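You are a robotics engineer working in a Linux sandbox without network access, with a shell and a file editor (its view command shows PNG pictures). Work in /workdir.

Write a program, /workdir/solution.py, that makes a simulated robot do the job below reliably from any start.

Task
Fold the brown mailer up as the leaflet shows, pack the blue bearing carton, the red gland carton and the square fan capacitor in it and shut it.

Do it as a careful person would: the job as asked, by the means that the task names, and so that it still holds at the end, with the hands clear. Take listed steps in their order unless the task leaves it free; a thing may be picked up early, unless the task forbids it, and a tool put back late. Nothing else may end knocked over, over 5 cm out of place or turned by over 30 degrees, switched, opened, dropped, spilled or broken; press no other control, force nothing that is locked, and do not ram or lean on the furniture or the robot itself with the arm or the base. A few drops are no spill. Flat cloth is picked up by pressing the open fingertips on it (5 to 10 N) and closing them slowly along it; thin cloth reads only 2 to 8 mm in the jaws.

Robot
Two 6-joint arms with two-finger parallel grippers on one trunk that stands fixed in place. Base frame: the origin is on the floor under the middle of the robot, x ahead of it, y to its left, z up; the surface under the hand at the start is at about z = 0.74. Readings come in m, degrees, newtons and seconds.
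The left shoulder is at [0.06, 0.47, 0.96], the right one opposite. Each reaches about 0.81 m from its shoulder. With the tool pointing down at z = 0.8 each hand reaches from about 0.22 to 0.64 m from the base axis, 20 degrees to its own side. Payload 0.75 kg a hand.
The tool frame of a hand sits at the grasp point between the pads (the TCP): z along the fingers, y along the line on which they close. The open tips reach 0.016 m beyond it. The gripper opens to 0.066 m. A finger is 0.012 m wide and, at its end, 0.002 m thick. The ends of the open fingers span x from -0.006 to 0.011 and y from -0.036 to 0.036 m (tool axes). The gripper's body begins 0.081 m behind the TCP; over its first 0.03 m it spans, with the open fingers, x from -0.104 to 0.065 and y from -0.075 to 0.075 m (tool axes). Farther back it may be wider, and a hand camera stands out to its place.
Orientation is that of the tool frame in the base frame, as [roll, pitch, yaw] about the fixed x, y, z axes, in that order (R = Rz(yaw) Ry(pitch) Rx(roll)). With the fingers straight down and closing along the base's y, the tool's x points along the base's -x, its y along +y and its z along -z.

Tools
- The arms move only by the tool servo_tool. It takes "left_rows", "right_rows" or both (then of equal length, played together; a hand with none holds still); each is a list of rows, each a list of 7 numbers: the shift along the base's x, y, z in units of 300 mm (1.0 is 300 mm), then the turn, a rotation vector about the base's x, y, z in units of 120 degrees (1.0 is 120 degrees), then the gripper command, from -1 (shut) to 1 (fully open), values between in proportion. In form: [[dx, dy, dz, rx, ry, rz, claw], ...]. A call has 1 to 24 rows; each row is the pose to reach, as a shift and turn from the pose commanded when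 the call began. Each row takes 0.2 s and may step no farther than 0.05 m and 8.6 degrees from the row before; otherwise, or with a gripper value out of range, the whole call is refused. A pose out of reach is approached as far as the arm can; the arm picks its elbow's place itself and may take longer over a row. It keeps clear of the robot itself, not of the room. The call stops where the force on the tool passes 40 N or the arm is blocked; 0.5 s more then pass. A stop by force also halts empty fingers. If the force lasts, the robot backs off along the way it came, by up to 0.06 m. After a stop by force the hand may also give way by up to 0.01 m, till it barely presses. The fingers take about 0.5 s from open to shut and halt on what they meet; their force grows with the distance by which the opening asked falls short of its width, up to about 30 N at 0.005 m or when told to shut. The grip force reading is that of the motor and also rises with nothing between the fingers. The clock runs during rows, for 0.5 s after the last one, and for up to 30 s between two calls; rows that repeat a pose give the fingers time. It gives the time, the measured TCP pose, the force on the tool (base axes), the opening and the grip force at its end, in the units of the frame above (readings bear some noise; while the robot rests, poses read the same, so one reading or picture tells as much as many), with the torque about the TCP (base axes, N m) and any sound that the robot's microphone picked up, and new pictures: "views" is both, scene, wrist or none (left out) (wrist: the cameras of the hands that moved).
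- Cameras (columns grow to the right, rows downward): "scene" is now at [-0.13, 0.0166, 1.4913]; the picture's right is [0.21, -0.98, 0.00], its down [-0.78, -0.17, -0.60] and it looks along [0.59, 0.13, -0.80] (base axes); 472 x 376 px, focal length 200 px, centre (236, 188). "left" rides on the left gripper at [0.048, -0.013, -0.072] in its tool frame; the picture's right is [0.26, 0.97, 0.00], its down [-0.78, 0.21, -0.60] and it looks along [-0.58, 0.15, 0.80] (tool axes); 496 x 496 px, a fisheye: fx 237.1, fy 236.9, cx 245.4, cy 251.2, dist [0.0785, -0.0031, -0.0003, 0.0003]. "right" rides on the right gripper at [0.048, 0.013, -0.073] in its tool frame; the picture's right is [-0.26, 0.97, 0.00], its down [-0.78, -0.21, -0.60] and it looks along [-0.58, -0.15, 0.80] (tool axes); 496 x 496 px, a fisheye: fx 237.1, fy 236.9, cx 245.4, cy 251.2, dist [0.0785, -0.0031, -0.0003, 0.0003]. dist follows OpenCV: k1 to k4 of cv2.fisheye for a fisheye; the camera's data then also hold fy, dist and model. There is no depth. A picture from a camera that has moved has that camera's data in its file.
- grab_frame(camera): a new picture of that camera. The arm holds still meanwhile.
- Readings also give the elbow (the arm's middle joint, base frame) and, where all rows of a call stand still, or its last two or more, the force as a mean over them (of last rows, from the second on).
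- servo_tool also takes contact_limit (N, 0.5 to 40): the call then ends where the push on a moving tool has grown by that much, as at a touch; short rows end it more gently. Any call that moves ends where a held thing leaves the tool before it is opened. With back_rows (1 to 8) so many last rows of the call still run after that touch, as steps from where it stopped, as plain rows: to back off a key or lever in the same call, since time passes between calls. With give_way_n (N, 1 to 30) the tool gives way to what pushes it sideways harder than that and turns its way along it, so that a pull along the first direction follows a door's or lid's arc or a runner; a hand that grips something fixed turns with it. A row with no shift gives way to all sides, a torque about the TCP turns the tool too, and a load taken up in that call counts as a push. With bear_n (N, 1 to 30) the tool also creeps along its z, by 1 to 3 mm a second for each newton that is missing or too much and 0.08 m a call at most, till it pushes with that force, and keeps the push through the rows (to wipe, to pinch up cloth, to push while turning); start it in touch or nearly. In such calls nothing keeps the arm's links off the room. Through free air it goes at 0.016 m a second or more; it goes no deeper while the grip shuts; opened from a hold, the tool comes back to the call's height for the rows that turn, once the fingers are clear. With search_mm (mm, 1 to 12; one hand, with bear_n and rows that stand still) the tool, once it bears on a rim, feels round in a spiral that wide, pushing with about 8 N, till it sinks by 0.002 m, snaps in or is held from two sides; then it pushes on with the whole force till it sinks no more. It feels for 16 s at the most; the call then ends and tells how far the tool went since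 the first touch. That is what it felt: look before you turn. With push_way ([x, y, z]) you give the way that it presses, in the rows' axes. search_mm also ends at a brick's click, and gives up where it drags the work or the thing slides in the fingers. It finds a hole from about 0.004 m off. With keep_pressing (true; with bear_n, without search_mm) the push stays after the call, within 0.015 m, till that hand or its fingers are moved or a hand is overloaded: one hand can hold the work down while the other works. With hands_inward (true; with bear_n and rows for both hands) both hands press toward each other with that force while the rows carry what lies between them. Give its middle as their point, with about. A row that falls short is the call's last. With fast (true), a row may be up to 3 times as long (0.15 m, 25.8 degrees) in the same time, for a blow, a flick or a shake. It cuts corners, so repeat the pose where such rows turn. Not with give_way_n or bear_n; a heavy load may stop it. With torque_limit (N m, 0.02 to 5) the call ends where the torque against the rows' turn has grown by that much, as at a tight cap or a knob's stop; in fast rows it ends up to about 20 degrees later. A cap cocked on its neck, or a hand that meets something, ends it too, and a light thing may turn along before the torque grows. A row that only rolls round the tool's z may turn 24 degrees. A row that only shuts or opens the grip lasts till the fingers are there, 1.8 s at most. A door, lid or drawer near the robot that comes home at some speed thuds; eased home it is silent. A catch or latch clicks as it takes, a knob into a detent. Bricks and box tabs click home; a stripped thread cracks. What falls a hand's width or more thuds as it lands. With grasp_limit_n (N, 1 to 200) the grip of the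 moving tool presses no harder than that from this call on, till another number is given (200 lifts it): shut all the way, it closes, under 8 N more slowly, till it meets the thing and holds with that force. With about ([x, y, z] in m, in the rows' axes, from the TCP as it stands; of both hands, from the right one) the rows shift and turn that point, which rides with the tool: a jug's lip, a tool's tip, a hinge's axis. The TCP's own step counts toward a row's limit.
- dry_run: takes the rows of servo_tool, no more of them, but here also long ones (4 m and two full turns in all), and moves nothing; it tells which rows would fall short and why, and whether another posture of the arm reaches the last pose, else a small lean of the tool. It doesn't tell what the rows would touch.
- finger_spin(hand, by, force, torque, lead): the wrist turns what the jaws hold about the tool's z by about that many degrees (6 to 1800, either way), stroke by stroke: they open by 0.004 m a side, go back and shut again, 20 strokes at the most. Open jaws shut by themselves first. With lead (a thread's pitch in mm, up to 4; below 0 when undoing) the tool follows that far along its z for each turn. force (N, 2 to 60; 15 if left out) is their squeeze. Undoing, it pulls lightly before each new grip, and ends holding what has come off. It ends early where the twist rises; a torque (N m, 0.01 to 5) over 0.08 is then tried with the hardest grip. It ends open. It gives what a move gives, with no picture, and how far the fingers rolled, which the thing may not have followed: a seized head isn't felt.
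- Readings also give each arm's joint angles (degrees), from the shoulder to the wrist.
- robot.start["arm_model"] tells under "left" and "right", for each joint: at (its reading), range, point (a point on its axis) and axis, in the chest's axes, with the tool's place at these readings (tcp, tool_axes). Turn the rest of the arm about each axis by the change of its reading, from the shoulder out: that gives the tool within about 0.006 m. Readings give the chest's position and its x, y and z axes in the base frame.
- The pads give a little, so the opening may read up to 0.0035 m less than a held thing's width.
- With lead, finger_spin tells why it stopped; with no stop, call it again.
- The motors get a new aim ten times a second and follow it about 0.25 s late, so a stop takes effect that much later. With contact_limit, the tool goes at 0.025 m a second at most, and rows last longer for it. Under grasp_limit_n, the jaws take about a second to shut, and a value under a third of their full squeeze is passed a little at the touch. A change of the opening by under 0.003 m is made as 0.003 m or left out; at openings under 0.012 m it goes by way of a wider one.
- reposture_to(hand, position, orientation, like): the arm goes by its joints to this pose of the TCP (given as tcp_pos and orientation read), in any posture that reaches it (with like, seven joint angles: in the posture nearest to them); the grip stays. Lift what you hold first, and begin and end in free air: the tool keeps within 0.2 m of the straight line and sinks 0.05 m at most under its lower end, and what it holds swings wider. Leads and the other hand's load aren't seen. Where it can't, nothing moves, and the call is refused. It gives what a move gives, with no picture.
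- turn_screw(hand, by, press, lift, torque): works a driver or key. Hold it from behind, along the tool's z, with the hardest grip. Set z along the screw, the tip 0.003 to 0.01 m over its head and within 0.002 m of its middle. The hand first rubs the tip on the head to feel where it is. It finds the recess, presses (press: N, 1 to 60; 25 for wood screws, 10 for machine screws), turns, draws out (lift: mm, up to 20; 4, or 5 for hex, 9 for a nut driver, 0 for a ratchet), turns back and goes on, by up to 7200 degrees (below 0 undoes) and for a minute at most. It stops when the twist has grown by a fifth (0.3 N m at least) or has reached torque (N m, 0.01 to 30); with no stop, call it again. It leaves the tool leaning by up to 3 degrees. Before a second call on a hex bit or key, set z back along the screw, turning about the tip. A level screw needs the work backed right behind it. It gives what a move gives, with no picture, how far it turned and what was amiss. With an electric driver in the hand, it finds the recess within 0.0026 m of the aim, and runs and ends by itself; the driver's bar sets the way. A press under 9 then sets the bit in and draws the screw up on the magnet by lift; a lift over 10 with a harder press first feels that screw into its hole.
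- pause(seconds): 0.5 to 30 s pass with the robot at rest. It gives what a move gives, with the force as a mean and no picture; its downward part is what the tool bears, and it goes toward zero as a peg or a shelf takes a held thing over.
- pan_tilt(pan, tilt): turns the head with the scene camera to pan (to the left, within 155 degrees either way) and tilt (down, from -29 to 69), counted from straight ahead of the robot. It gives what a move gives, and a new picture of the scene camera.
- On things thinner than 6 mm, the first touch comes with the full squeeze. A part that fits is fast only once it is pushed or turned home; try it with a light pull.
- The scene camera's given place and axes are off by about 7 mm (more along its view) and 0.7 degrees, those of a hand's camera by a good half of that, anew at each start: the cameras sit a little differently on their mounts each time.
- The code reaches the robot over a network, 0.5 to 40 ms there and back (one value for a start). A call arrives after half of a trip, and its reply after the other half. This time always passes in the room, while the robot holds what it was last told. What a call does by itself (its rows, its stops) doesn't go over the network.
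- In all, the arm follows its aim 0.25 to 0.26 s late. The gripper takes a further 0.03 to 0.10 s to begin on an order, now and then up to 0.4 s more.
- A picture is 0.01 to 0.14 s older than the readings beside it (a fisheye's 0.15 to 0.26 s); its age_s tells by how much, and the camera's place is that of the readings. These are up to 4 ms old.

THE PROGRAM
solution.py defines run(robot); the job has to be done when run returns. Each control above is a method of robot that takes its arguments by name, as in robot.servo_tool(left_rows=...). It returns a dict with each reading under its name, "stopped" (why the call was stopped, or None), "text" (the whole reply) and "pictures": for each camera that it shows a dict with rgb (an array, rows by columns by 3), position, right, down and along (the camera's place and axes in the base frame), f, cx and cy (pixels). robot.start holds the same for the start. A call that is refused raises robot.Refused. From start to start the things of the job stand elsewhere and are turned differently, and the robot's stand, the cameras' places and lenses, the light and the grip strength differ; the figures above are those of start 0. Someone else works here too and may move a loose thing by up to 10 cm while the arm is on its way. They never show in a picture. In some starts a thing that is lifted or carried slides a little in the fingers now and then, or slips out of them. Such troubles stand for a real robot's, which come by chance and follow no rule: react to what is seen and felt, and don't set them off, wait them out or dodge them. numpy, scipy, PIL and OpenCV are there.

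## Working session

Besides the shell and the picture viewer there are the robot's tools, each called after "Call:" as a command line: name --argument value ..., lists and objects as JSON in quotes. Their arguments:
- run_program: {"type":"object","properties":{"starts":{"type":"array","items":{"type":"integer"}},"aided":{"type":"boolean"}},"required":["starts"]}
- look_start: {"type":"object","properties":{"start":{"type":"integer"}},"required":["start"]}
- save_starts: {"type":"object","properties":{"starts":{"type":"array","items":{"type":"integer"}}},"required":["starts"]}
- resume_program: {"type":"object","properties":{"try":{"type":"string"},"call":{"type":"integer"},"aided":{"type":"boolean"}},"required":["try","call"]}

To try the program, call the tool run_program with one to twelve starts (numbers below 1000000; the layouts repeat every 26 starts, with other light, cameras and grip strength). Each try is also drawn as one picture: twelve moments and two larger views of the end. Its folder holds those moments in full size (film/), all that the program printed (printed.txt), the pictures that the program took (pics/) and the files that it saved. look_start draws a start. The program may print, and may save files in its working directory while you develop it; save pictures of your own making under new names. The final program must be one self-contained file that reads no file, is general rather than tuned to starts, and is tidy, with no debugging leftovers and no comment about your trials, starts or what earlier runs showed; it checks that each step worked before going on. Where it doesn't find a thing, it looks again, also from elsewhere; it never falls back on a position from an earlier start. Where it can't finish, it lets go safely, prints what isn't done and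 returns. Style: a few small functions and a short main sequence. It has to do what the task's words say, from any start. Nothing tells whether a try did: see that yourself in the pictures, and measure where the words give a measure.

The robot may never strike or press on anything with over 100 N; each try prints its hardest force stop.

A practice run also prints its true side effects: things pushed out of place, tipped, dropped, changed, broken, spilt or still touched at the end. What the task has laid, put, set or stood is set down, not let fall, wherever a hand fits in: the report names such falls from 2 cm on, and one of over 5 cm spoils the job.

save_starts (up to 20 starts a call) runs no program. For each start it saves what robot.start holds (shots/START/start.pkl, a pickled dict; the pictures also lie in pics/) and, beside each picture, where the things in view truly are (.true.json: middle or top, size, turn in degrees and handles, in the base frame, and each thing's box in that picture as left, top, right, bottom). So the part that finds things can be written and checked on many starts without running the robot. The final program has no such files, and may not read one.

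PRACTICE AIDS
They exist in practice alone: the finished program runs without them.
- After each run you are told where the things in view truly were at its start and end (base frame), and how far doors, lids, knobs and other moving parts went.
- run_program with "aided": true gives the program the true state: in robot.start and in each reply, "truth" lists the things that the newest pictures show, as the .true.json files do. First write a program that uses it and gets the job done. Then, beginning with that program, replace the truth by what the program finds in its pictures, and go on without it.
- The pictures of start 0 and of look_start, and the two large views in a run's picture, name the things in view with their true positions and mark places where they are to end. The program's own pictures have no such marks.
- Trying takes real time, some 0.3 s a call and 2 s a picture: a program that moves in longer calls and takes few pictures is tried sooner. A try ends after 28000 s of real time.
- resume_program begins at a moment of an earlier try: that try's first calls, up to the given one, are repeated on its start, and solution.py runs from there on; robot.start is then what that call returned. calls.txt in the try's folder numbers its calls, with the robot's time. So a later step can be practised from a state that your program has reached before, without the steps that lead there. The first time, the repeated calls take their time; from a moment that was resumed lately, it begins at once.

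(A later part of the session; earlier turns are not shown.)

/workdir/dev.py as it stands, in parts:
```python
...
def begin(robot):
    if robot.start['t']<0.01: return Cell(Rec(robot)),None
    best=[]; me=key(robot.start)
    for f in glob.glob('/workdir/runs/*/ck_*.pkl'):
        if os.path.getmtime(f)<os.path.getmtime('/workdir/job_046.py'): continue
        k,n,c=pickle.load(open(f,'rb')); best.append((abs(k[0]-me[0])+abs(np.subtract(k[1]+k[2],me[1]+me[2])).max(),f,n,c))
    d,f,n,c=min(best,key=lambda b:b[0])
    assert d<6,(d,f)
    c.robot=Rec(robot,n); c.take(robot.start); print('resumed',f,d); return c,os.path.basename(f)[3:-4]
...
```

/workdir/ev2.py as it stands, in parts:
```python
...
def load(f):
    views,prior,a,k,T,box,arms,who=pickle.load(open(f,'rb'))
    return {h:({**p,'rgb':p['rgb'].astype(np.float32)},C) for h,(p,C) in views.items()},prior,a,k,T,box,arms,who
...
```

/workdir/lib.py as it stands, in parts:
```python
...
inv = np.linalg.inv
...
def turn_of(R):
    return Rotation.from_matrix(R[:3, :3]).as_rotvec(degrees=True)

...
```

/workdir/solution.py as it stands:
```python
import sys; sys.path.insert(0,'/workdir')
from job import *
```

```bash
cd /workdir && RUN=058_start5 UNTIL=7 python3 fake.py s5 -v | grep -v -e sweep -e pinch_front | tail -30; sed -n 428,436p job.py
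```

```text
  pinch:60 {'r finger/right back ear': 1, 'r finger/right wing': 5}
  hold_back_wall:361 {'r finger/right back ear': 1, 'r finger/right wing': 0, 'r rail/right wing': 7}
  roll_side:433 {'l d405/left wing': 6}
  roll_side:433 {'l dq': 24, 'l d405/left wing': 6}
  roll_side:433 {'l finger/left front ear': 6, 'l d405/lid': 7, 'l d405/tuck': 8}
  roll_side:433 {'l finger/left front ear': 3, 'l d405/lid': 8, 'l d405/tuck': 8}
  pinch:60 {'l finger/left front ear': 2, 'l d405/lid': 8, 'l d405/tuck': 8}
  roll_side:437 {'l finger/front': 8, 'l finger/left front ear': 0, 'l d405/lid': 7}
MARK s6 36
  press:73 {'l finger/front': 8, 'l finger/left front ear': 2, 'l finger/left outer': 0, 'l finger/left top': 0, 'l finger/left inner': 3, 'l d405/lid': 7}
  let_go:67 {'r finger/right back ear': 4, 'r finger/right wing': 8}
  roll_side:433 {'r d405/right wing': 6}
  roll_side:433 {'r dq': 23, 'r d405/right wing': 6}
  roll_side:433 {'r finger/right front ear': 6, 'r d405/lid': 7, 'r d405/tuck': 8}
  roll_side:433 {'r finger/right front ear': 3, 'r d405/lid': 8, 'r d405/tuck': 8, 'hands': 21}
  pinch:60 {'r finger/right front ear': 2, 'r d405/lid': 8, 'r d405/tuck': 8, 'hands': 21}
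  roll_side:437 {'r finger/front': 8, 'r finger/right front ear': 0, 'r d405/lid': 7, 'hands': 12}
MARK s7 71
ROLLING = [(60, 8, 50, 46), (90, 11, 50, 44), (115, 16, 46, 40), (135, 26), (155, 33), (170, 36), (180, 37)]

def roll_side(c, hand, stages):
    """Roll the side wall over the ears and pinch it."""
    for stage in stages:
        c.move(60, **{hand: side_grip(c, hand, *stage)})
        snap(c, 'roll', ('scene',))
    pinch(c, hand)
    snap(c, 'shut', ('scene',))
```

Call:
resume_program --try "058_start5" --call 444 --aided true

```text
start 5: the program crashed; ended at 560 s after 0 calls; force stops 0; side effects: none; picture: runs/059_start5/film.png
truly, at the start (base frame, m): brown mailer middle [0.273, 0.075, 0.741], turned -61.0 degrees; blue bearing carton middle [0.296, 0.473, 0.748], turned -33.0 degrees; brown mailer inside top [0.277, 0.077, 0.743], turned -61.0 degrees; red gland carton middle [0.332, 0.367, 0.749], turned -158.0 degrees; square fan capacitor middle [0.226, -0.236, 0.748], turned -53.0 degrees; brown mailer right outer wall middle [0.336, -0.039, 0.741], turned to -0.0 degrees (shut 90.0, open 0.0); brown mailer front wall middle [0.196, 0.033, 0.741], turned to 0.0 degrees (shut 90.0, open 0.0); brown mailer back wall middle [0.35, 0.118, 0.741], turned to -0.0 degrees (shut 90.0, open 0.0); brown mailer right front ear middle [0.255, -0.072, 0.741], turned to -0.0 degrees (shut 90.0, open 0.0); brown mailer right back ear middle [0.407, 0.012, 0.741], turned to 0.0 degrees (shut 90.0, open 0.0); brown mailer right wall top middle [0.353, -0.069, 0.741], turned to 0.0 degrees (shut 90.0, open 0.0); brown mailer right inner wall middle [0.369, -0.099, 0.741], turned to 0.0 degrees (shut 90.0, open 0.0); brown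 mailer left outer wall middle [0.21, 0.189, 0.741], turned to -0.0 degrees (shut 90.0, open 0.0); brown mailer left front ear middle [0.139, 0.138, 0.741], turned to -0.0 degrees (shut 90.0, open 0.0); brown mailer lid middle [0.426, 0.16, 0.741], turned to -0.0 degrees (shut 90.0, open 0.0); brown mailer left back ear middle [0.291, 0.222, 0.741], turned to 0.0 degrees (shut 90.0, open 0.0)
truly, at the end (base frame, m): brown mailer middle [0.391, 0.001, 0.741], turned -89.0 degrees; blue bearing carton middle [0.296, 0.473, 0.748], turned -33.0 degrees; brown mailer inside top [0.395, 0.001, 0.743], turned -89.0 degrees; red gland carton middle [0.392, 0.443, 0.749], turned -157.0 degrees; square fan capacitor middle [0.404, -0.432, 0.748], turned -50.0 degrees; brown mailer left front ear middle [0.322, 0.117, 0.772], turned to -24.1 degrees (shut 90.0, open 0.0); brown mailer left inner wall middle [0.387, 0.199, 0.749], turned to 14.3 degrees (shut 90.0, open 0.0); brown mailer right inner wall middle [0.395, -0.197, 0.751], turned to 15.7 degrees (shut 90.0, open 0.0); brown mailer right front ear middle [0.326, -0.118, 0.772], turned to -24.9 degrees (shut 90.0, open 0.0); brown mailer left wall top middle [0.388, 0.166, 0.742], turned to 0.4 degrees (shut 90.0, open 0.0); brown mailer right wall top middle [0.395, -0.164, 0.742], turned to 0.5 degrees (shut 90.0, open 0.0); brown mailer left outer wall middle [0.389, 0.131, 0.742], turned to 0.0 degrees (shut 90.0, open 0.0); brown mailer right outer wall middle [0.394, -0.129, 0.742], turned to 0.3 degrees (shut 90.0, open 0.0); brown mailer left lid wing middle [0.488, 0.113, 0.852], turned to 0.5 degrees (shut 90.0, open 0.0); brown mailer right lid wing middle [0.493, -0.107, 0.852], turned to 1.3 degrees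 (shut 90.0, open 0.0); brown mailer left back ear middle [0.46, 0.122, 0.768], turned to -9.0 degrees (shut 90.0, open 0.0)
truly, parts that move: brown mailer right outer wall turns from 90 (shut) to 0 (open) degrees: -0 at the start, -0.2 to 1.8 on the way, 0.3 at the end; brown mailer front wall turns from 90 (shut) to 0 (open) degrees: 0 at the start, -0.1 to 161.8 on the way, 89.3 at the end; brown mailer back wall turns from 90 (shut) to 0 (open) degrees: -0 at the start, -0.1 to 149.6 on the way, 71.9 at the end; brown mailer right front ear turns from 90 (shut) to 0 (open) degrees: -0 at the start, -76.5 to 44.5 on the way, -24.9 at the end; brown mailer right back ear turns from 90 (shut) to 0 (open) degrees: 0 at the start, -31.7 to 39.6 on the way, -4.2 at the end; brown mailer right wall top turns from 90 (shut) to 0 (open) degrees: 0 at the start, 0 to 6 on the way, 0.5 at the end; brown mailer right inner wall turns from 90 (shut) to 0 (open) degrees: 0 at the start, -0.1 to 40.9 on the way, 15.7 at the end; brown mailer left outer wall turns from 90 (shut) to 0 (open) degrees: -0 at the start, -0.3 to 0.5 on the way, 0 at the end
```

```bash
cd /workdir; tail -5 runs/059_start5/printed.txt; ls runs/059_start5
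```

```text
calls.txt
film
film.png
log.txt
printed.txt
solution.py
```

```bash
cd /workdir && cat runs/059_start5/log.txt | tail; cat runs/059_start5/printed.txt | tail; tail -3 runs/059_start5/calls.txt | cut -c1-200; sed -n 440,446p runs/058_start5/calls.txt | cut -c1-200
```

```text
  File "/workdir/dev.py", line 93, in begin
    return _begin(robot)

  File "/workdir/dev.py", line 26, in begin
    assert d<6,(d,f)
           ^^^

AssertionError: (np.float64(6.200000000000088), '/workdir/runs/058_start5/ck_s5.pkl')

442 555.1 s reposture_to
443 559.3 s servo_tool
444 560.3 s pause
440 555.1 s servo_tool
441 556.3 s servo_tool
442 560.5 s reposture_to
443 564.7 s servo_tool
444 565.7 s pause
445 565.7 s grab_frame
446 565.8 s grab_frame
```

```bash
cd /workdir && sed -i 's/best.append((abs(k\[0\]-me\[0\])+/best.append((abs(k[0]-me[0])*.15+/' dev.py && grep -n "best.append" dev.py
```

```text
24:        k,n,c=pickle.load(open(f,'rb')); best.append((abs(k[0]-me[0])*.15+abs(np.subtract(k[1]+k[2],me[1]+me[2])).max(),f,n,c))
```

Call:
resume_program --try "058_start5" --call 444 --aided true

```text
start 5: the program ran to its end; ended at 754 s after 157 calls; force stops 0; side effects: spares box right side is still touched; spares box right inner is still touched; spares box left side is still touched; spares box left inner is still touched; picture: runs/060_start5/film.png
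truly, at the start (base frame, m): brown mailer middle [0.273, 0.075, 0.741], turned -61.0 degrees; blue bearing carton middle [0.296, 0.473, 0.748], turned -33.0 degrees; brown mailer inside top [0.277, 0.077, 0.743], turned -61.0 degrees; red gland carton middle [0.332, 0.367, 0.749], turned -158.0 degrees; square fan capacitor middle [0.226, -0.236, 0.748], turned -53.0 degrees; brown mailer right outer wall middle [0.336, -0.039, 0.741], turned to -0.0 degrees (shut 90.0, open 0.0); brown mailer front wall middle [0.196, 0.033, 0.741], turned to 0.0 degrees (shut 90.0, open 0.0); brown mailer back wall middle [0.35, 0.118, 0.741], turned to -0.0 degrees (shut 90.0, open 0.0); brown mailer right front ear middle [0.255, -0.072, 0.741], turned to -0.0 degrees (shut 90.0, open 0.0); brown mailer right back ear middle [0.407, 0.012, 0.741], turned to 0.0 degrees (shut 90.0, open 0.0); brown mailer right wall top middle [0.353, -0.069, 0.741], turned to 0.0 degrees (shut 90.0, open 0.0); brown mailer right inner wall middle [0.369, -0.099, 0.741], turned to 0.0 degrees (shut 90.0, open 0.0); brown mailer left outer wall middle [0.21, 0.189, 0.741], turned to -0.0 degrees (shut 90.0, open 0.0); brown mailer left front ear middle [0.139, 0.138, 0.741], turned to -0.0 degrees (shut 90.0, open 0.0); brown mailer lid middle [0.426, 0.16, 0.741], turned to -0.0 degrees (shut 90.0, open 0.0); brown mailer left back ear middle [0.291, 0.222, 0.741], turned to 0.0 degrees (shut 90.0, open 0.0)
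truly, at the end (base frame, m): brown mailer middle [0.386, -0.009, 0.741], turned -90.0 degrees; blue bearing carton middle [0.296, 0.473, 0.748], turned -33.0 degrees; brown mailer inside top [0.39, -0.009, 0.743], turned -90.0 degrees; red gland carton middle [0.392, 0.443, 0.749], turned -157.0 degrees; square fan capacitor middle [0.404, -0.432, 0.748], turned -50.0 degrees; brown mailer left wall top middle [0.385, 0.086, 0.805], turned to 82.0 degrees (shut 90.0, open 0.0); brown mailer left inner wall middle [0.385, 0.083, 0.774], turned to 98.4 degrees (shut 90.0, open 0.0); brown mailer left outer wall middle [0.385, 0.089, 0.773], turned to 90.4 degrees (shut 90.0, open 0.0); brown mailer right front ear middle [0.353, -0.104, 0.773], turned to 90.0 degrees (shut 90.0, open 0.0); brown mailer right wall top middle [0.386, -0.103, 0.805], turned to 80.9 degrees (shut 90.0, open 0.0); brown mailer right inner wall middle [0.386, -0.1, 0.774], turned to 99.4 degrees (shut 90.0, open 0.0); brown mailer right outer wall middle [0.386, -0.107, 0.773], turned to 90.4 degrees (shut 90.0, open 0.0); brown mailer left front ear middle [0.353, 0.086, 0.773], turned to 90.0 degrees (shut 90.0, open 0.0); brown mailer left back ear middle [0.418, 0.086, 0.773], turned to 90.0 degrees (shut 90.0, open 0.0); brown mailer right back ear middle [0.419, -0.104, 0.773], turned to 90.0 degrees (shut 90.0, open 0.0); brown mailer left lid wing middle [0.446, 0.102, 0.86], turned to 0.4 degrees (shut 90.0, open 0.0)
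truly, parts that move: brown mailer right outer wall turns from 90 (shut) to 0 (open) degrees: -0 at the start, -0 to 90.5 on the way, 90.4 at the end; brown mailer front wall turns from 90 (shut) to 0 (open) degrees: 0 at the start, 0 to 93 on the way, 87.9 at the end; brown mailer back wall turns from 90 (shut) to 0 (open) degrees: -0 at the start, -0 to 88 on the way, 87.7 at the end; brown mailer right front ear turns from 90 (shut) to 0 (open) degrees: -0 at the start, -25.2 to 172 on the way, 90 at the end; brown mailer right back ear turns from 90 (shut) to 0 (open) degrees: 0 at the start, -4.3 to 170.9 on the way, 90 at the end; brown mailer right wall top turns from 90 (shut) to 0 (open) degrees: 0 at the start, 0 to 98 on the way, 80.9 at the end; brown mailer right inner wall turns from 90 (shut) to 0 (open) degrees: 0 at the start, 0 to 108.4 on the way, 99.4 at the end; brown mailer left outer wall turns from 90 (shut) to 0 (open) degrees: -0 at the start, -0 to 90.5 on the way, 90.4 at the end
```

```bash
cd /workdir; W=200 ./lg 060 'ears'
```

```text
== runs/060_start5/log.txt
ears L [-62.3 202.6 132.7] 49.9 R [ 56.  -83.4  47.2] 1.9 ([0.391, -0.003, 0.741], 1.0, 0) RbackE=-4.2 back=88.0 Rinner=15.7 RfrontE=-25.0 Linner=14.3 front=87.1
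up L [-10.2  82.6 104.4] 0.0 R [ 58.3 -85.5  47.2] 1.9 ([0.391, -0.006, 0.741], 2.0, 0) Linner=26.8 RbackE=-4.2 Ltop=7.5 Louter=86.5 back=87.7
off L [-12.2 163.7  45.2] 0.0 R [ 58.  -85.2  47.2] 1.9 ([0.391, -0.006, 0.741], 2.0, 0) Linner=16.6 Ltop=1.4 RbackE=-4.2 Louter=40.4 LbackE=86.7 back=87.8
near L [-11.6 115.2  60.7] 45.8 R [ 57.9 -85.2  47.2] 1.9 ([0.391, -0.006, 0.741], 2.0, 0) Ltop=1.7 RbackE=-4.2 Linner=16.7 Louter=87.3 back=87.8
roll L [-10.5 107.8  58.7] 45.6 R [ 58.  -85.4  47.2] 1.9 ([0.391, -0.006, 0.741], 2.0, 0) Ltop=12.1 RbackE=-4.2 Louter=90.4 Linner=24.4 back=87.8
roll L [ -9.4 100.3  55.8] 45.8 R [ 58.6 -86.5  47.2] 1.9 ([0.392, -0.007, 0.741], 2.0, 0) Ltop=40.5 RbackE=-4.2 Louter=90.5 LfrontE=91.7 Linner=26.7 LbackE=91.2 back=87.8
roll L [-8.8 92.5 52.1] 40.2 R [ 58.6 -86.6  47.3] 1.9 ([0.392, -0.007, 0.741], 2.0, 0) Ltop=72.0 Louter=90.4 RbackE=-4.2 LfrontE=91.2 Linner=27.6 back=87.8
roll L [-9.1 85.2 47.1] 33.0 R [ 58.5 -86.4  47.3] 1.9 ([0.392, -0.007, 0.741], 2.0, 0) Ltop=92.1 Louter=89.7 RbackE=-4.2 Linner=28.2 back=87.8
   !! 641.7 [' 6 (left hand): the held thing left the tool']
roll L [-8.6 86.7 39.9] 23.8 R [ 58.3 -86.2  47.3] 1.9 ([0.392, -0.006, 0.742], 2.0, 0) Ltop=98.2 Louter=89.0 Linner=50.5 RbackE=-4.2 back=87.8
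roll L [-8.6 88.  39.3] 17.4 R [ 58.6 -86.8  47.3] 1.9 ([0.392, -0.007, 0.742], 2.0, 0) Ltop=97.2 Louter=89.1 Linner=64.2 RbackE=-4.3 back=87.8
roll L [-8.5 88.5 40.2] 17.4 R [ 58.3 -86.4  47.3] 1.9 ([0.392, -0.007, 0.741], 2.0, 0) Ltop=97.2 Linner=64.2 Louter=89.1 RbackE=-4.3 back=87.8 front=87.0
pinch 17.4
shut L [-8.5 88.5 40.2] 17.4 R [ 58.2 -86.5  47.3] 1.9 ([0.392, -0.007, 0.741], 2.0, 0) Ltop=97.1 Linner=64.4 Louter=89.1 RbackE=-4.3 back=87.8 front=87.0
rock9 L [-9.3 92.1 41.3] 10.7 R [ 57.6 -85.5  47.2] 1.9 ([0.391, -0.006, 0.742], 2.0, 0) Ltop=69.6 Linner=106.6 Louter=89.7 RbackE=-4.3 back=87.7
rock-7 L [-8.7 93.4 40.2] 9.4 R [ 57.9 -85.9  47.4] 1.9 ([0.391, -0.006, 0.742], 1.0, 0) Ltop=71.6 Linner=108.5 Louter=90.4 RbackE=-4.3 back=87.1
   !! 658.2 ['heard: click, click']
rock9 L [-11.3  94.6  37.4] 10.7 R [ 56.1 -83.5  47.5] 1.9 ([0.389, -0.004, 0.742], 2.0, 0) Ltop=81.2 Linner=99.2 Louter=89.6 RbackE=-4.3 back=87.3
rock-7 L [-8.2 95.3 37.1] 9.4 R [ 57.3 -84.3  47. ] 1.9 ([0.391, -0.004, 0.742], 1.0, 0) Ltop=81.8 Linner=98.5 Louter=90.4 RbackE=-4.3 back=87.5
MARK s6 call 529 t 662.4
look l r n 326 moved 1.3 [393.9  -8.    1.1] err [ 2.9 -3.   0.1] Linner=90/98.5 RfrontE=-32/-25.1 Ltop=90/81.8
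swept L [-8.3 95.2 36.9] 9.4 R [ 43.7 -60.7  32.2] 0.0 ([0.39, -0.005, 0.741], 1.0, 0) RbackE=170.9 Ltop=81.9 Linner=98.5 Louter=90.4 back=87.6 front=87.6
pinch L [-8.6 95.  36.7] 9.6 R [-59.1 -60.5  23.4] 7.8 ([0.389, -0.005, 0.741], 0.0, 0) RfrontE=172.0 Ltop=81.9 Linner=98.4 Louter=90.4 front=87.7 RbackE=87.9
look l r n 395 moved 2.9 [392.3  -8.7   0.4] err [ 3.3 -3.7 -0.6] Linner=90/98.4 RbackE=98/? Ltop=90/81.9
ears L [-8.3 95.4 36.7] 9.6 R [ -58.7 -196.5  131.5] 50.4 ([0.389, -0.005, 0.741], 1.0, 0) Ltop=81.9 Linner=98.4 Louter=90.4 front=87.8 back=87.7 Rinner=15.7 
up L [-7.4 96.4 36.9] 9.6 R [-12.8 -79.7 102.3] 0.0 ([0.39, -0.004, 0.741], 1.0, 0) Ltop=82.0 Linner=98.4 Rinner=29.2 Louter=90.4 Rtop=8.0 Router=88.2 RfrontE=92.0 
off L [-7.4 96.3 36.9] 9.6 R [ -11.7 -161.9   44. ] 0.0 ([0.39, -0.004, 0.741], 1.0, 0) Ltop=82.0 Linner=98.4 Louter=90.4 Rinner=17.9 Rtop=1.4 Router=41.5 RfrontE=92.0 RbackE=87.9
near L [-7.4 96.3 36.9] 9.6 R [ -12.  -114.4   58.8] 45.8 ([0.39, -0.004, 0.741], 1.0, 0) Ltop=82.0 Linner=98.4 Louter=90.4 Rtop=1.4 Router=89.5 Rinner=17.9 RfrontE=92.0 
roll L [-7.1 96.7 36.8] 9.6 R [ -10.  -108.1   57.3] 45.4 ([0.39, -0.004, 0.741], 1.0, 0) Ltop=82.0 Linner=98.4 Louter=90.4 Rtop=18.4 Router=90.5 RfrontE=92.6 Rinner=26.6 RbackE=92.6 
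roll L [-7.1 96.7 36.8] 9.6 R [ -8.6 -99.   54.7] 43.2 ([0.39, -0.004, 0.741], 1.0, 0) Ltop=82.0 Rtop=51.7 Linner=98.4 Louter=90.4 Router=90.5 RfrontE=93.9 Rinner=28.0 RbackE=93.8 
roll L [-7.2 96.7 36.9] 9.6 R [ -9.8 -93.2  49.1] 40.6 ([0.39, -0.004, 0.741], 1.0, 0) Rtop=78.5 Ltop=82.0 Linner=98.4 Louter=90.4 Router=90.5 RfrontE=93.3 Rinner=28.3 RbackE=92.8 
roll L [-7.2 96.6 36.9] 9.6 R [-13.6 -86.4  42.9] 33.0 ([0.39, -0.004, 0.741], 1.0, 0) Rtop=96.7 Ltop=82.0 Linner=98.4 Louter=90.4 Router=88.9 RfrontE=92.0 Rinner=30.3 
roll L [-7.3 96.5 36.9] 9.6 R [-16.6 -90.9  30.7] 24.0 ([0.39, -0.004, 0.741], 1.0, 0) Ltop=82.0 Linner=98.4 Louter=90.4 Router=89.1 Rtop=98.0 Rinner=63.0 
roll L [-8.3 95.4 36.7] 9.6 R [-17.  -90.1  33.6] 19.4 ([0.39, -0.005, 0.741], 1.0, 0) Ltop=82.0 Linner=98.4 Louter=90.4 Rtop=98.0 Rinner=63.1 Router=89.1 
roll L [-8.3 95.3 36.7] 9.4 R [-16.9 -90.5  35. ] 19.8 ([0.39, -0.005, 0.741], 1.0, 0) Ltop=82.0 Linner=98.4 Louter=90.4 Rtop=97.8 Rinner=63.5 Router=89.1 front=87.9
pinch 19.8
shut L [-8.3 95.2 36.7] 9.4 R [-16.9 -90.6  35. ] 19.8 ([0.39, -0.006, 0.741], 1.0, 0) Ltop=82.0 Linner=98.4 Louter=90.4 Rtop=97.3 Rinner=64.1 Router=89.1 
rock9 L [-10.   93.2  36.4] 9.4 R [-20.9 -96.7  36.2] 9.4 ([0.387, -0.008, 0.741], 0.0, 0) Ltop=82.0 Linner=98.4 Louter=90.4 Rtop=71.7 Rinner=108.4 Router=89.9 
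   !! 752.7 ['heard: click, click']
rock-7 L [-10.9  92.2  36.5] 9.4 R [-22.4 -98.5  34.9] 9.9 ([0.386, -0.009, 0.741], 0.0, 0) Ltop=82.0 Linner=98.4 Louter=90.4 Rtop=80.9 Rinner=99.4 Router=90.4 
MARK s7 call 601 t 753.8
```

```bash
cd /workdir && for s in 6 8 9; do W=190 ./lg 058_start$s 'MARK s8' 'MARK s11' | grep -v -e '^spot' -e '^close' -e '^look' | awk '/^carry/{n++; if(n%5==0||n%5==4)print; next}{print}' ; done | cut -c1-170
```

```text
== runs/058_start6/log.txt
MARK s8 call 551 t 740.8
pick blue bearing carton 90.9 [310.7 438.8] 77.5 [311. 438. 748.  77.   0.]
down [-0.5  1.   5. ]
grip 45.3
   !! 762.9 [' 15 (left hand): the held thing left the tool']
fell blue bearing carton [315.1 376.2] [316. 376. 748.  17.   0.]
pick blue bearing carton 89.3 [316.1 376.2] 17.5 [316. 376. 748.  17.   0.]
down [-0.1  0.3  3.9]
grip 45.3
carry [-39.4 -30.   81.6] [-10.6, 22.3, -1.9] [  63.2   49.8   53.8   -2.3   74.9 -117.2] [-0.1 -1.1 -0.3  0.  -0.1 -0.3]
carry [-21.1 -31.2  69.3] [9.9, -19.1, -4.4] [  61.7   52.7   50.8   -2.4   74.3 -118.7] [-0.  -2.1  0.  -0.1 -0.1 -0.3]
laid L [-18.3 -32.1  87.3] 55.2 R [ -26.9 -459.6  227.9] 66.0 ([0.365, -0.002, 0.741], -1.0, 0) Rtop=90.1 front=89.4 Rinner=89.3 Router=89.6 back=89.4 Ltop=85.2 Linner=94
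[347. -35. 751. 179.   0.]
MARK s9 call 613 t 842.9
pick red gland carton 82.9 [401.4 439.5] 0.0 [401. 440. 749. 178.   0.]
down [ 0.4 -0.4  5.4]
grip 41.4
carry [-40.7  33.6  83.8] [-8.5, 14.5, 0.3] [  60.1   37.3   76.9   -2.6   64.2 -119.5] [ 0.  -1.2 -0.3 -0.1  0.3 -0.2]
carry [-21.9  33.1  68.8] [-0.7, 3.1, -7.5] [  58.3   40.3   74.5   -2.6   63.2 -121. ] [ 0.  -1.4 -0.7 -0.2  0.2  0.1]
laid L [-17.5  32.   86.8] 51.3 R [ -26.9 -459.6  227.9] 66.0 ([0.365, -0.002, 0.741], -1.0, 0) Ltop=85.2 front=89.4 Linner=94.2 Louter=89.6 back=89.4 Rtop=90.1
[349.  31. 752.  -3.   0.]
MARK s10 call 648 t 899.4
pick square fan capacitor 76.1 [ 398.7 -439.3] 170.0 [ 400. -442.  748.  169.    0.]
down [-0.  -0.3  3.7]
grip 46.2
   !! 921.4 [' 4 (right hand): the held thing left the tool']
pick square fan capacitor 76.7 [ 400.7 -434.3] 170.0 [ 402. -437.  748.  169.    0.]
down [0.1 1.7 4. ]
grip 46.2
carry [11.   1.3 83.3] [-3.9, -10.5, 1.9] [  65.    42.6   71.5  -27.3   58.  -104.4] [-0.2 -0.9 -0.3 -0.3  0.1 -0. ]
carry [24.3 -0.3 69.2] [7.4, 15.7, -5.2] [  63.7   44.7   70.7  -27.8   55.5 -105.2] [-0.  -1.8 -0.2 -0.1 -0.  -0. ]
laid L [-44.5 461.8 214.8] 66.0 R [16.2  1.  86.9] 55.9 ([0.365, -0.002, 0.741], -1.0, 0) back=89.4 front=89.4 Ltop=85.2 Rtop=90.1 Linner=94.2 Rinner=89.3 Louter=89.6
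[398.   2. 751. -91.   0.]
MARK s11 call 707 t 986.6
== runs/058_start8/log.txt
MARK s8 call 516 t 692.8
pick blue bearing carton 89.2 [304.3 461.3] 10.0 [301. 459. 748.  99.   0.]
down [-0.1  0.7  4.7]
grip 45.3
carry [-21.4 -32.8  68.8] [10.5, -20.8, -4.9] [  62.6   52.    51.9   -2.    74.4 -117.3] [ 0.  -1.9 -0.2 -0.2 -0.2  0.2]
carry [-19.9 -29.1  29.2] [-4.6, 8.0, -2.2] [  62.3   55.6   52.6   -2.    71.2 -117.3] [ 0.2 -1.7 -0.2 -0.1  0.2  0. ]
laid L [-19.1 -29.   85.2] 55.2 R [ -23.1 -459.7  230.3] 66.0 ([0.353, -0.002, 0.741], -1.0, 0) Rtop=89.8 front=89.4 Rinner=89.6 Router=89.6 back=89.4 Ltop=87.9 Linner=91
[336. -34. 751. -91.   0.]
MARK s9 call 551 t 750.3
pick red gland carton 85.9 [397.7 441.3] 60.0 [ 395.  439.  749. -118.    0.]
down [-0.6  0.1  3.7]
grip 41.2
carry [-21.7  32.4  70.6] [1.0, -1.7, -6.8] [  59.2   39.4   75.6   -2.2   63.5 -119.9] [ 0.  -1.7 -0.2 -0.4 -0.3  0.3]
carry [-18.7  30.9  28.9] [-7.2, 12.8, -0.9] [  58.9   43.7   76.3   -2.2   58.1 -120.4] [ 0.1 -1.5 -0.3 -0.2 -0.1 -0. ]
laid L [-17.   32.7  86.6] 50.8 R [ -23.3 -459.8  231.4] 66.0 ([0.353, -0.002, 0.741], -1.0, 0) Ltop=87.9 front=89.4 Linner=91.5 Louter=89.6 back=89.4 Rtop=89.8 Rinner=89
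[338.  29. 752.  90.   0.]
MARK s10 call 592 t 812.2
pick square fan capacitor 78.1 [ 278. -352.] 175.0 [ 271. -356.  748.  176.    0.]
down [-1.1 -1.6  4.5]
grip 46.2
carry [23.1 -1.8 70.4] [9.2, 17.7, -4.7] [  63.5   43.7   71.8  -25.8   57.5 -101.8] [ 0.1 -1.8 -0.4 -0.2 -0.1  0.2]
carry [28.4 -0.3 30.2] [-4.5, -7.9, 3.1] [ 62.8  47.9  72.2 -27.1  53.1 -99.4] [ 0.2 -1.6 -0.4 -0.1  0.1 -0.2]
laid L [-33.2 460.3 213.4] 66.0 R [15.5  1.2 86.3] 55.8 ([0.353, -0.002, 0.741], -1.0, 0) back=89.4 front=89.4 Ltop=87.9 Rtop=89.8 Linner=91.5 Rinner=89.6 Louter=89.6 Rou
[388.  -2. 751. -90.   0.]
MARK s11 call 627 t 869.3
== runs/058_start9/log.txt
MARK s8 call 579 t 770.2
pick blue bearing carton 91.5 [311.3 441.9] 0.0 [317. 439. 748. 180.   0.]
down [0.6 0.7 4.8]
grip 45.4
   F 797.6 l[ 13. -25.  -4.]
carry [-22.4 -31.9  70.4] [-4.7, 10.0, -5.4] [  63.3   52.8   50.4   -2.7   74.  -113.6] [ 0.  -1.9 -0.5 -0.2  0.2  0.3]
carry [-16.7 -31.8  29.6] [3.5, -7.5, 3.2] [  62.8   56.4   51.5   -2.8   68.9 -114.1] [ 0.1 -1.7 -0.6 -0.2  0.3  0.2]
laid L [-17.1 -31.4  87.2] 55.2 R [ -24.7 -455.2  229.8] 65.5 ([0.358, -0.006, 0.741], 0.0, 0) Rtop=89.3 front=89.4 Rinner=90.1 Router=89.6 back=89.4 Ltop=90.7 Linner=88.
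[342. -38. 751.   0.   0.]
MARK s9 call 610 t 821.5
pick red gland carton 86.0 [400.6 442. ] 70.0 [406. 439. 749.  71.   0.]
down [-0.8  0.3  4.6]
grip 41.3
carry [-22.2  35.1  68.1] [0.0, 2.1, -6.9] [  60.    40.3   74.8   -3.3   62.5 -115.9] [ 0.1 -1.4 -0.3 -0.3  0.1  0.3]
carry [-17.9  32.3  29.2] [-8.7, 15.5, 1.5] [  59.5   44.6   74.9   -2.9   57.7 -116.1] [ 0.1 -1.5 -0.4 -0.1 -0.  -0. ]
laid L [-18.   31.6  86.9] 50.9 R [ -24.9 -455.6  230.9] 65.5 ([0.358, -0.006, 0.741], 0.0, 0) Ltop=90.7 front=89.4 Linner=88.6 Louter=89.6 back=89.4 Rtop=89.3
[340.  26. 752. -90.   0.]
MARK s10 call 644 t 874.5
pick square fan capacitor 80.5 [ 395.2 -442. ] 100.0 [ 391. -446.  748.   98.    0.]
down [-0.9  0.8  3.7]
grip 46.3
carry [23.7  0.2 69.7] [3.3, 7.4, -5.7] [ 65.2  43.8  72.4 -31.6  55.7 -98.3] [ 0.6 -1.2 -0.1 -0.9  0.   1.6]
carry [28.2  0.  29.8] [-7.3, -12.3, 3.7] [ 64.8  48.3  72.2 -32.9  51.7 -96.1] [ 0.7 -1.1 -0.1 -1.   0.1  1.2]
laid L [-26.5 462.8 214.1] 66.0 R [17.7  0.4 87.5] 55.9 ([0.358, -0.006, 0.741], 0.0, 0) back=89.4 front=89.4 Ltop=90.7 Rtop=89.3 Linner=88.6 Rinner=90.1 Louter=89.6 
[390.  -6. 751. -91.   0.]
MARK s11 call 684 t 936.1
```

```bash
cd /workdir && W=200 ./lg 052_start7 'MARK s8' 'MARK s9'; for s in 6 8 9; do W=190 ./lg 058_start$s 'MARK s11' | grep -v push ; done | cut -c1-190
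```

```text
== runs/052_start7/log.txt
MARK s8 call 495 t 631.1
close blue bearing carton 90.7 [275. 489.] 62.5 [272. 487. 748.  62.   0.]
pick blue bearing carton 92.9 [276. 489.] 62.5 [272. 487. 748.  62.   0.]
down [-5.4  6.3  3.6]
grip 45.4
look n 685 moved 0.0 [364.7   0.3  -1.1] err [ 3.7  1.3 -0.1] Linner=90/94.5 Rinner=90/85.3 Ltop=90/84.8
   F 679.6 l[ 13. -24.  -4.]
laid L [-16.2 -35.2  96.9] 55.0 R [ -26.2 -462.1  230.3] 65.9 ([0.364, -0.002, 0.741], 0.0, 0) Rtop=94.0 front=90.6 Rinner=85.4 Router=89.6 back=89.5 Ltop=84.7 Linner=94.6 Louter=89.6
[337. -35. 751. -90.   0.]
MARK s9 call 540 t 700.3
== runs/058_start6/log.txt
MARK s11 call 707 t 986.6
look r n 203 moved 2.7 [362.8  -0.5  -0.6] err [-2.2  1.5  0.4] Linner=90/94.2 Ltop=90/85.2 lid=1/-0.1 tuck=-1/-0.0
pinch 1.8
MARK s12 call 722 t 1015.1
look l r n 459 moved 15.9 [375.5  -2.9   1.4] err [-1.5 -0.9 -0.6] Linner=90/94.2 Ltop=90/85.2 lid=5/1.6 tuck=59/61.5
pinch 1.8 1.8
down L [-18.4  83.2  76.6] 3.9 R [-19.1 -84.1  80. ] 3.7 ([0.428, 0.007, 0.741], 1.0, 0) Lwing=94.8 Rwing=96.0 Ltop=85.2 Rtop=90.0 Linner=94.1 Louter=89.6 Rinner=89.3 Router=89.6 
MARK s13 call 751 t 1068.6
look r n 233 moved 12.9 [418.3   6.8  -4. ] err [-1.7  0.8 -0. ] Linner=90/94.1 Ltop=90/85.2 lid=50/46.8 tuck=42/47.5
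corner L [-20.4  88.7  77.7] 1.8 R [-30.3  21.1 128.4] 56.6 ([0.419, 0.007, 0.742], -4.0, 1) Lwing=90.1 tuck=55.2 Ltop=85.2 lid=46.6 Linner=94.1 Louter=89.6 front=89.5 Rwing=88.0 Rtop=90.0 R
look l n 309 moved 1.5 [419.1   6.6  -3.6] err [ 0.1 -0.4 -0.6] Linner=90/94.1 Ltop=90/85.2 lid=51/47.3 tuck=58/61.9
   F 1128.5 l[ 26. -14.  -9.]
   F 1131.2 l[ 24. -13. -10.]
in L [62.1 20.7 47.1] 0.0 R [-22.5  20.   82.2] 45.1 ([0.418, 0.007, 0.741], -3.0, 0) tuck=124.5 lid=62.8 back=91.2 front=89.6 Lwing=88.4 Ltop=85.2 Louter=89.6 Rinner=89.4 Linner=94.1 Rwing=
pressed L [61.9 20.1 49. ] 0.0 R [-41.8  19.5  67.1] 62.3 ([0.414, 0.008, 0.741], -2.0, 0) back=91.1 lid=91.3 tuck=88.3 front=89.2 Ltop=85.2 Lwing=89.0 Linner=94.1 Louter=89.6 Rtop=89.9 Rwin
look l r n 624 moved 7.9 [413.4   7.1  -2.4] err [-0.6 -0.9 -0.4] Linner=90/94.1 Ltop=90/85.2
lid 90
end L [-47.5 200.1 136.4] 0.0 R [ -57.2 -200.7  132.9] 62.3 Ltop=85.2 Rtop=89.9 Louter=89.6 Router=89.6 Lwing=89.0 Linner=94.1 Rwing=89.0 Rinner=89.4 lid=91.3 front=89.3 tuck=88.3
MARK s14 call 827 t 1172.0
== runs/058_start8/log.txt
MARK s11 call 627 t 869.3
look r n 281 moved 1.4 [357.6  -0.8  -0.2] err [4.6 1.2 0.8] lid=-0/-0.3 tuck=1/-0.0
pinch 1.9
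MARK s12 call 642 t 897.8
look l r n 454 moved 22.4 [377.2  -0.4   1.6] err [5.2 2.6 0.6] lid=5/1.6 tuck=45/59.2
pinch 1.9 1.9
down L [-20.3  83.3  78.4] 3.7 R [-19.8 -84.4  76.9] 3.7 ([0.421, 0.006, 0.741], -1.0, 0) Rwing=94.4 Lwing=94.4 Rtop=89.8 Ltop=87.9 Rinner=89.6 Router=89.6 Linner=91.5 Louter=89.6 
MARK s13 call 669 t 949.8
look r n 315 moved 8.0 [422.1   8.9  -3.3] err [5.1 2.9 0.7] lid=51/48.3 tuck=44/46.2
corner L [-22.5  87.   80.8] 1.9 R [-30.3  21.1 130.2] 55.8 ([0.417, 0.006, 0.743], -4.0, 1) Lwing=89.4 tuck=49.7 Ltop=87.9 lid=47.8 Linner=91.5 Louter=89.6 front=89.5 Rwing=88.0 Rtop=89.7 R
look l n 348 moved 1.0 [423.    9.1  -3.3] err [6.  2.1 0.7] lid=49/45.4 tuck=50/53.6
   F 1006.1 l[ 26. -14.  -9.]
   F 1007.4 l[ 24. -12. -10.]
in L [62.9 21.2 40.8] 0.0 R [-24.2  19.8  80.8] 44.6 ([0.416, 0.003, 0.741], -2.0, 0) tuck=120.2 back=91.2 lid=65.7 Lwing=88.5 front=89.6 Ltop=87.9 Louter=89.6 Rinner=89.6 Linner=91.5 Rwing=
pressed L [62.7 20.8 42.4] 0.0 R [-39.8  21.4  67.1] 62.3 ([0.413, 0.005, 0.741], -1.0, 0) back=91.2 lid=91.2 tuck=88.4 front=89.2 Ltop=87.8 Lwing=89.0 Linner=91.5 Louter=89.6 Rwing=89.0 Rto
look l r n 661 moved 8.2 [418.3   6.3  -0.8] err [5.3 1.3 0.2] 
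lid 90
end L [-46.9 205.5 132.2] 0.0 R [ -59.4 -190.7  137.1] 62.3 Rtop=89.7 Ltop=87.8 Router=89.6 Louter=89.6 Rwing=89.0 Rinner=89.7 Lwing=89.0 Linner=91.5 lid=91.2 front=89.2 tuck=88.4
MARK s14 call 741 t 1048.0
== runs/058_start9/log.txt
MARK s11 call 684 t 936.1
look r n 315 moved 0.8 [355.8  -1.9   0.1] err [-2.2  4.1  0.1] lid=1/0.2 tuck=-1/-0.0
pinch 1.9
MARK s12 call 698 t 963.1
look l r n 403 moved 13.5 [367.2  -3.1   1.5] err [-1.8  3.9  0.5] lid=4/1.1 tuck=59/61.9
pinch 1.9 1.9
down L [-19.4  85.2  77.5] 3.6 R [-20.5 -83.   79.3] 3.6 ([0.428, 0.005, 0.741], 0.0, 0) Lwing=94.2 Rwing=94.1 Ltop=90.7 Rtop=89.2 Linner=88.7 Louter=89.6 Rinner=90.1 Router=89.6 
MARK s13 call 727 t 1016.9
look r n 218 moved 11.5 [418.8   8.5  -3.5] err [-2.2  4.5  0.5] lid=52/48.5 tuck=45/47.5
corner L [-20.2  88.7  79.5] 1.9 R [-30.1  20.5 129.6] 55.9 ([0.422, 0.004, 0.742], -4.0, 1) Lwing=89.4 tuck=50.6 Ltop=90.7 lid=48.0 Linner=88.7 Louter=89.6 front=89.5 Rwing=88.0 Rtop=89.2 R
look l n 297 moved 0.3 [419.    8.7  -3.5] err [-2.   3.7  0.5] lid=51/46.8 tuck=55/58.4
   F 1072.3 l[ 25. -14. -10.]
   !! 1091.9 [' 3 (right hand): the held thing left the tool']
in L [62.  20.3 47. ] 0.0 R [-24.2  22.2  81.3] 45.6 ([0.42, 0.006, 0.741], -3.0, 0) tuck=120.9 back=91.2 lid=64.5 front=89.6 Lwing=88.4 Ltop=90.6 Louter=89.6 Rinner=90.1 Linner=88.7 Rwing=8
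pressed L [62.1 20.5 46.5] 0.0 R [-40.7  20.1  67.1] 61.4 ([0.418, 0.004, 0.741], -2.0, 0) back=91.1 lid=91.3 tuck=88.3 front=89.3 Ltop=90.5 Lwing=89.0 Linner=88.8 Louter=89.6 Rwing=89.0 Rto
look l r n 560 moved 6.4 [416.    8.2  -2.2] err [-2.   4.2  0.8] 
lid 90
end L [-49.  202.2 127. ] 0.0 R [ -57.8 -197.   136.1] 61.7 Ltop=90.5 Rtop=89.2 Louter=89.6 Lwing=89.0 Linner=88.8 Router=89.6 Rwing=89.0 Rinner=90.2 lid=91.3 front=89.3 tuck=88.3
MARK s14 call 800 t 1115.3
```

```bash
cd /workdir && python3 - <<'E'
import pickle,numpy as np,lib,dev
from lib import *
for k in (8,9,10,11,12):
    key,n,c=pickle.load(open(f'runs/052_start7/ck_s{k}.pkl','rb'))
    a=c.arms['left']; print(k,n,'bias',a.bias,'q',a.q,'aim',a.aim,'cmd-read',(a.command-a.reading)[:3,3],turn_of(a.command@inv(a.reading)))
print(a.limits.T)
E
sed -n 496,541p runs/052_start7/calls.txt | cut -c1-150 | paste - - - -
```

```text
8 495 bias [ 0.6 -0.1  0.7  0.9 -1.  -2.8] q [  1.1 -13.5 119.4   6.   74.8 -16.1] aim [  1.2 -13.9 121.1   3.7  73.5 -14.2] cmd-read [-3.7  3.3 -3.6] [ 1.6 -1.6 -1.9]
9 540 bias [ 0.7 -1.   2.5 -1.7 -2.3 -0.8] q [  1.2 -13.9 121.1   3.4  73.8 -14.6] aim [  1.2 -13.9 121.1   3.7  73.5 -14.2] cmd-read [ -4.9   3.1 -13.5] [ 1.6  0.3 -1.6]
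10 580 bias [ 0.5 -0.9  2.4 -1.7 -2.5 -0.8] q [  1.3 -13.8 121.1   3.8  73.7 -14.3] aim [  1.2 -13.9 121.1   3.7  73.5 -14.2] cmd-read [ -2.4   3.4 -10.8] [ 1.9 -0.2 -1.8]
11 638 bias [ 0.5 -0.9  2.4 -1.7 -2.5 -0.8] q [  1.5 -13.3 120.5   3.3  73.9 -14.1] aim [  1.2 -13.9 121.1   3.7  73.5 -14.2] cmd-read [ -4.2   3.1 -11.3] [ 1.5 -0.5 -1.6]
12 653 bias [ 0.5 -0.9  2.4 -1.7 -2.5 -0.8] q [  1.5 -13.3 120.5   3.3  73.9 -14.1] aim [  1.2 -13.9 121.1   3.7  73.5 -14.2] cmd-read [ -4.2   3.1 -11.1] [ 1.5 -0.5 -1.6]
[[-175. -104.    2. -175. -105. -175.]
 [ 175.   70.  178.  175.  126.  175.]]
496 634.7 s servo_tool	497 635.8 s servo_tool	498 636.9 s servo_tool	499 638.1 s servo_tool
500 638.1 s grab_frame	501 642.3 s servo_tool	502 643.5 s servo_tool	503 644.6 s servo_tool
504 645.8 s servo_tool	505 645.8 s grab_frame	506 647.2 s servo_tool	507 648.3 s servo_tool
508 649.4 s servo_tool	509 650.6 s servo_tool	510 652.1 s servo_tool	511 655.0 s servo_tool
512 656.4 s servo_tool	513 661.7 s servo_tool	514 663.5 s servo_tool	515 664.6 s servo_tool
516 665.7 s servo_tool	517 666.9 s servo_tool	518 666.9 s grab_frame	519 666.9 s grab_frame
520 667.0 s grab_frame	521 670.3 s servo_tool	522 671.9 s servo_tool	523 673.0 s servo_tool
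524 674.1 s servo_tool	525 675.3 s servo_tool	526 677.0 s servo_tool	527 678.5 s servo_tool
528 679.6 s servo_tool	529 680.7 s servo_tool	530 682.9 s servo_tool	531 684.6 s servo_tool
532 684.6 s grab_frame	533 684.6 s grab_frame	534 688.0 s servo_tool	535 693.4 s servo_tool
536 695.9 s servo_tool	537 697.0 s servo_tool	538 698.2 s servo_tool	539 699.3 s servo_tool
540 700.3 s pause	541 703.1 s servo_tool		
```

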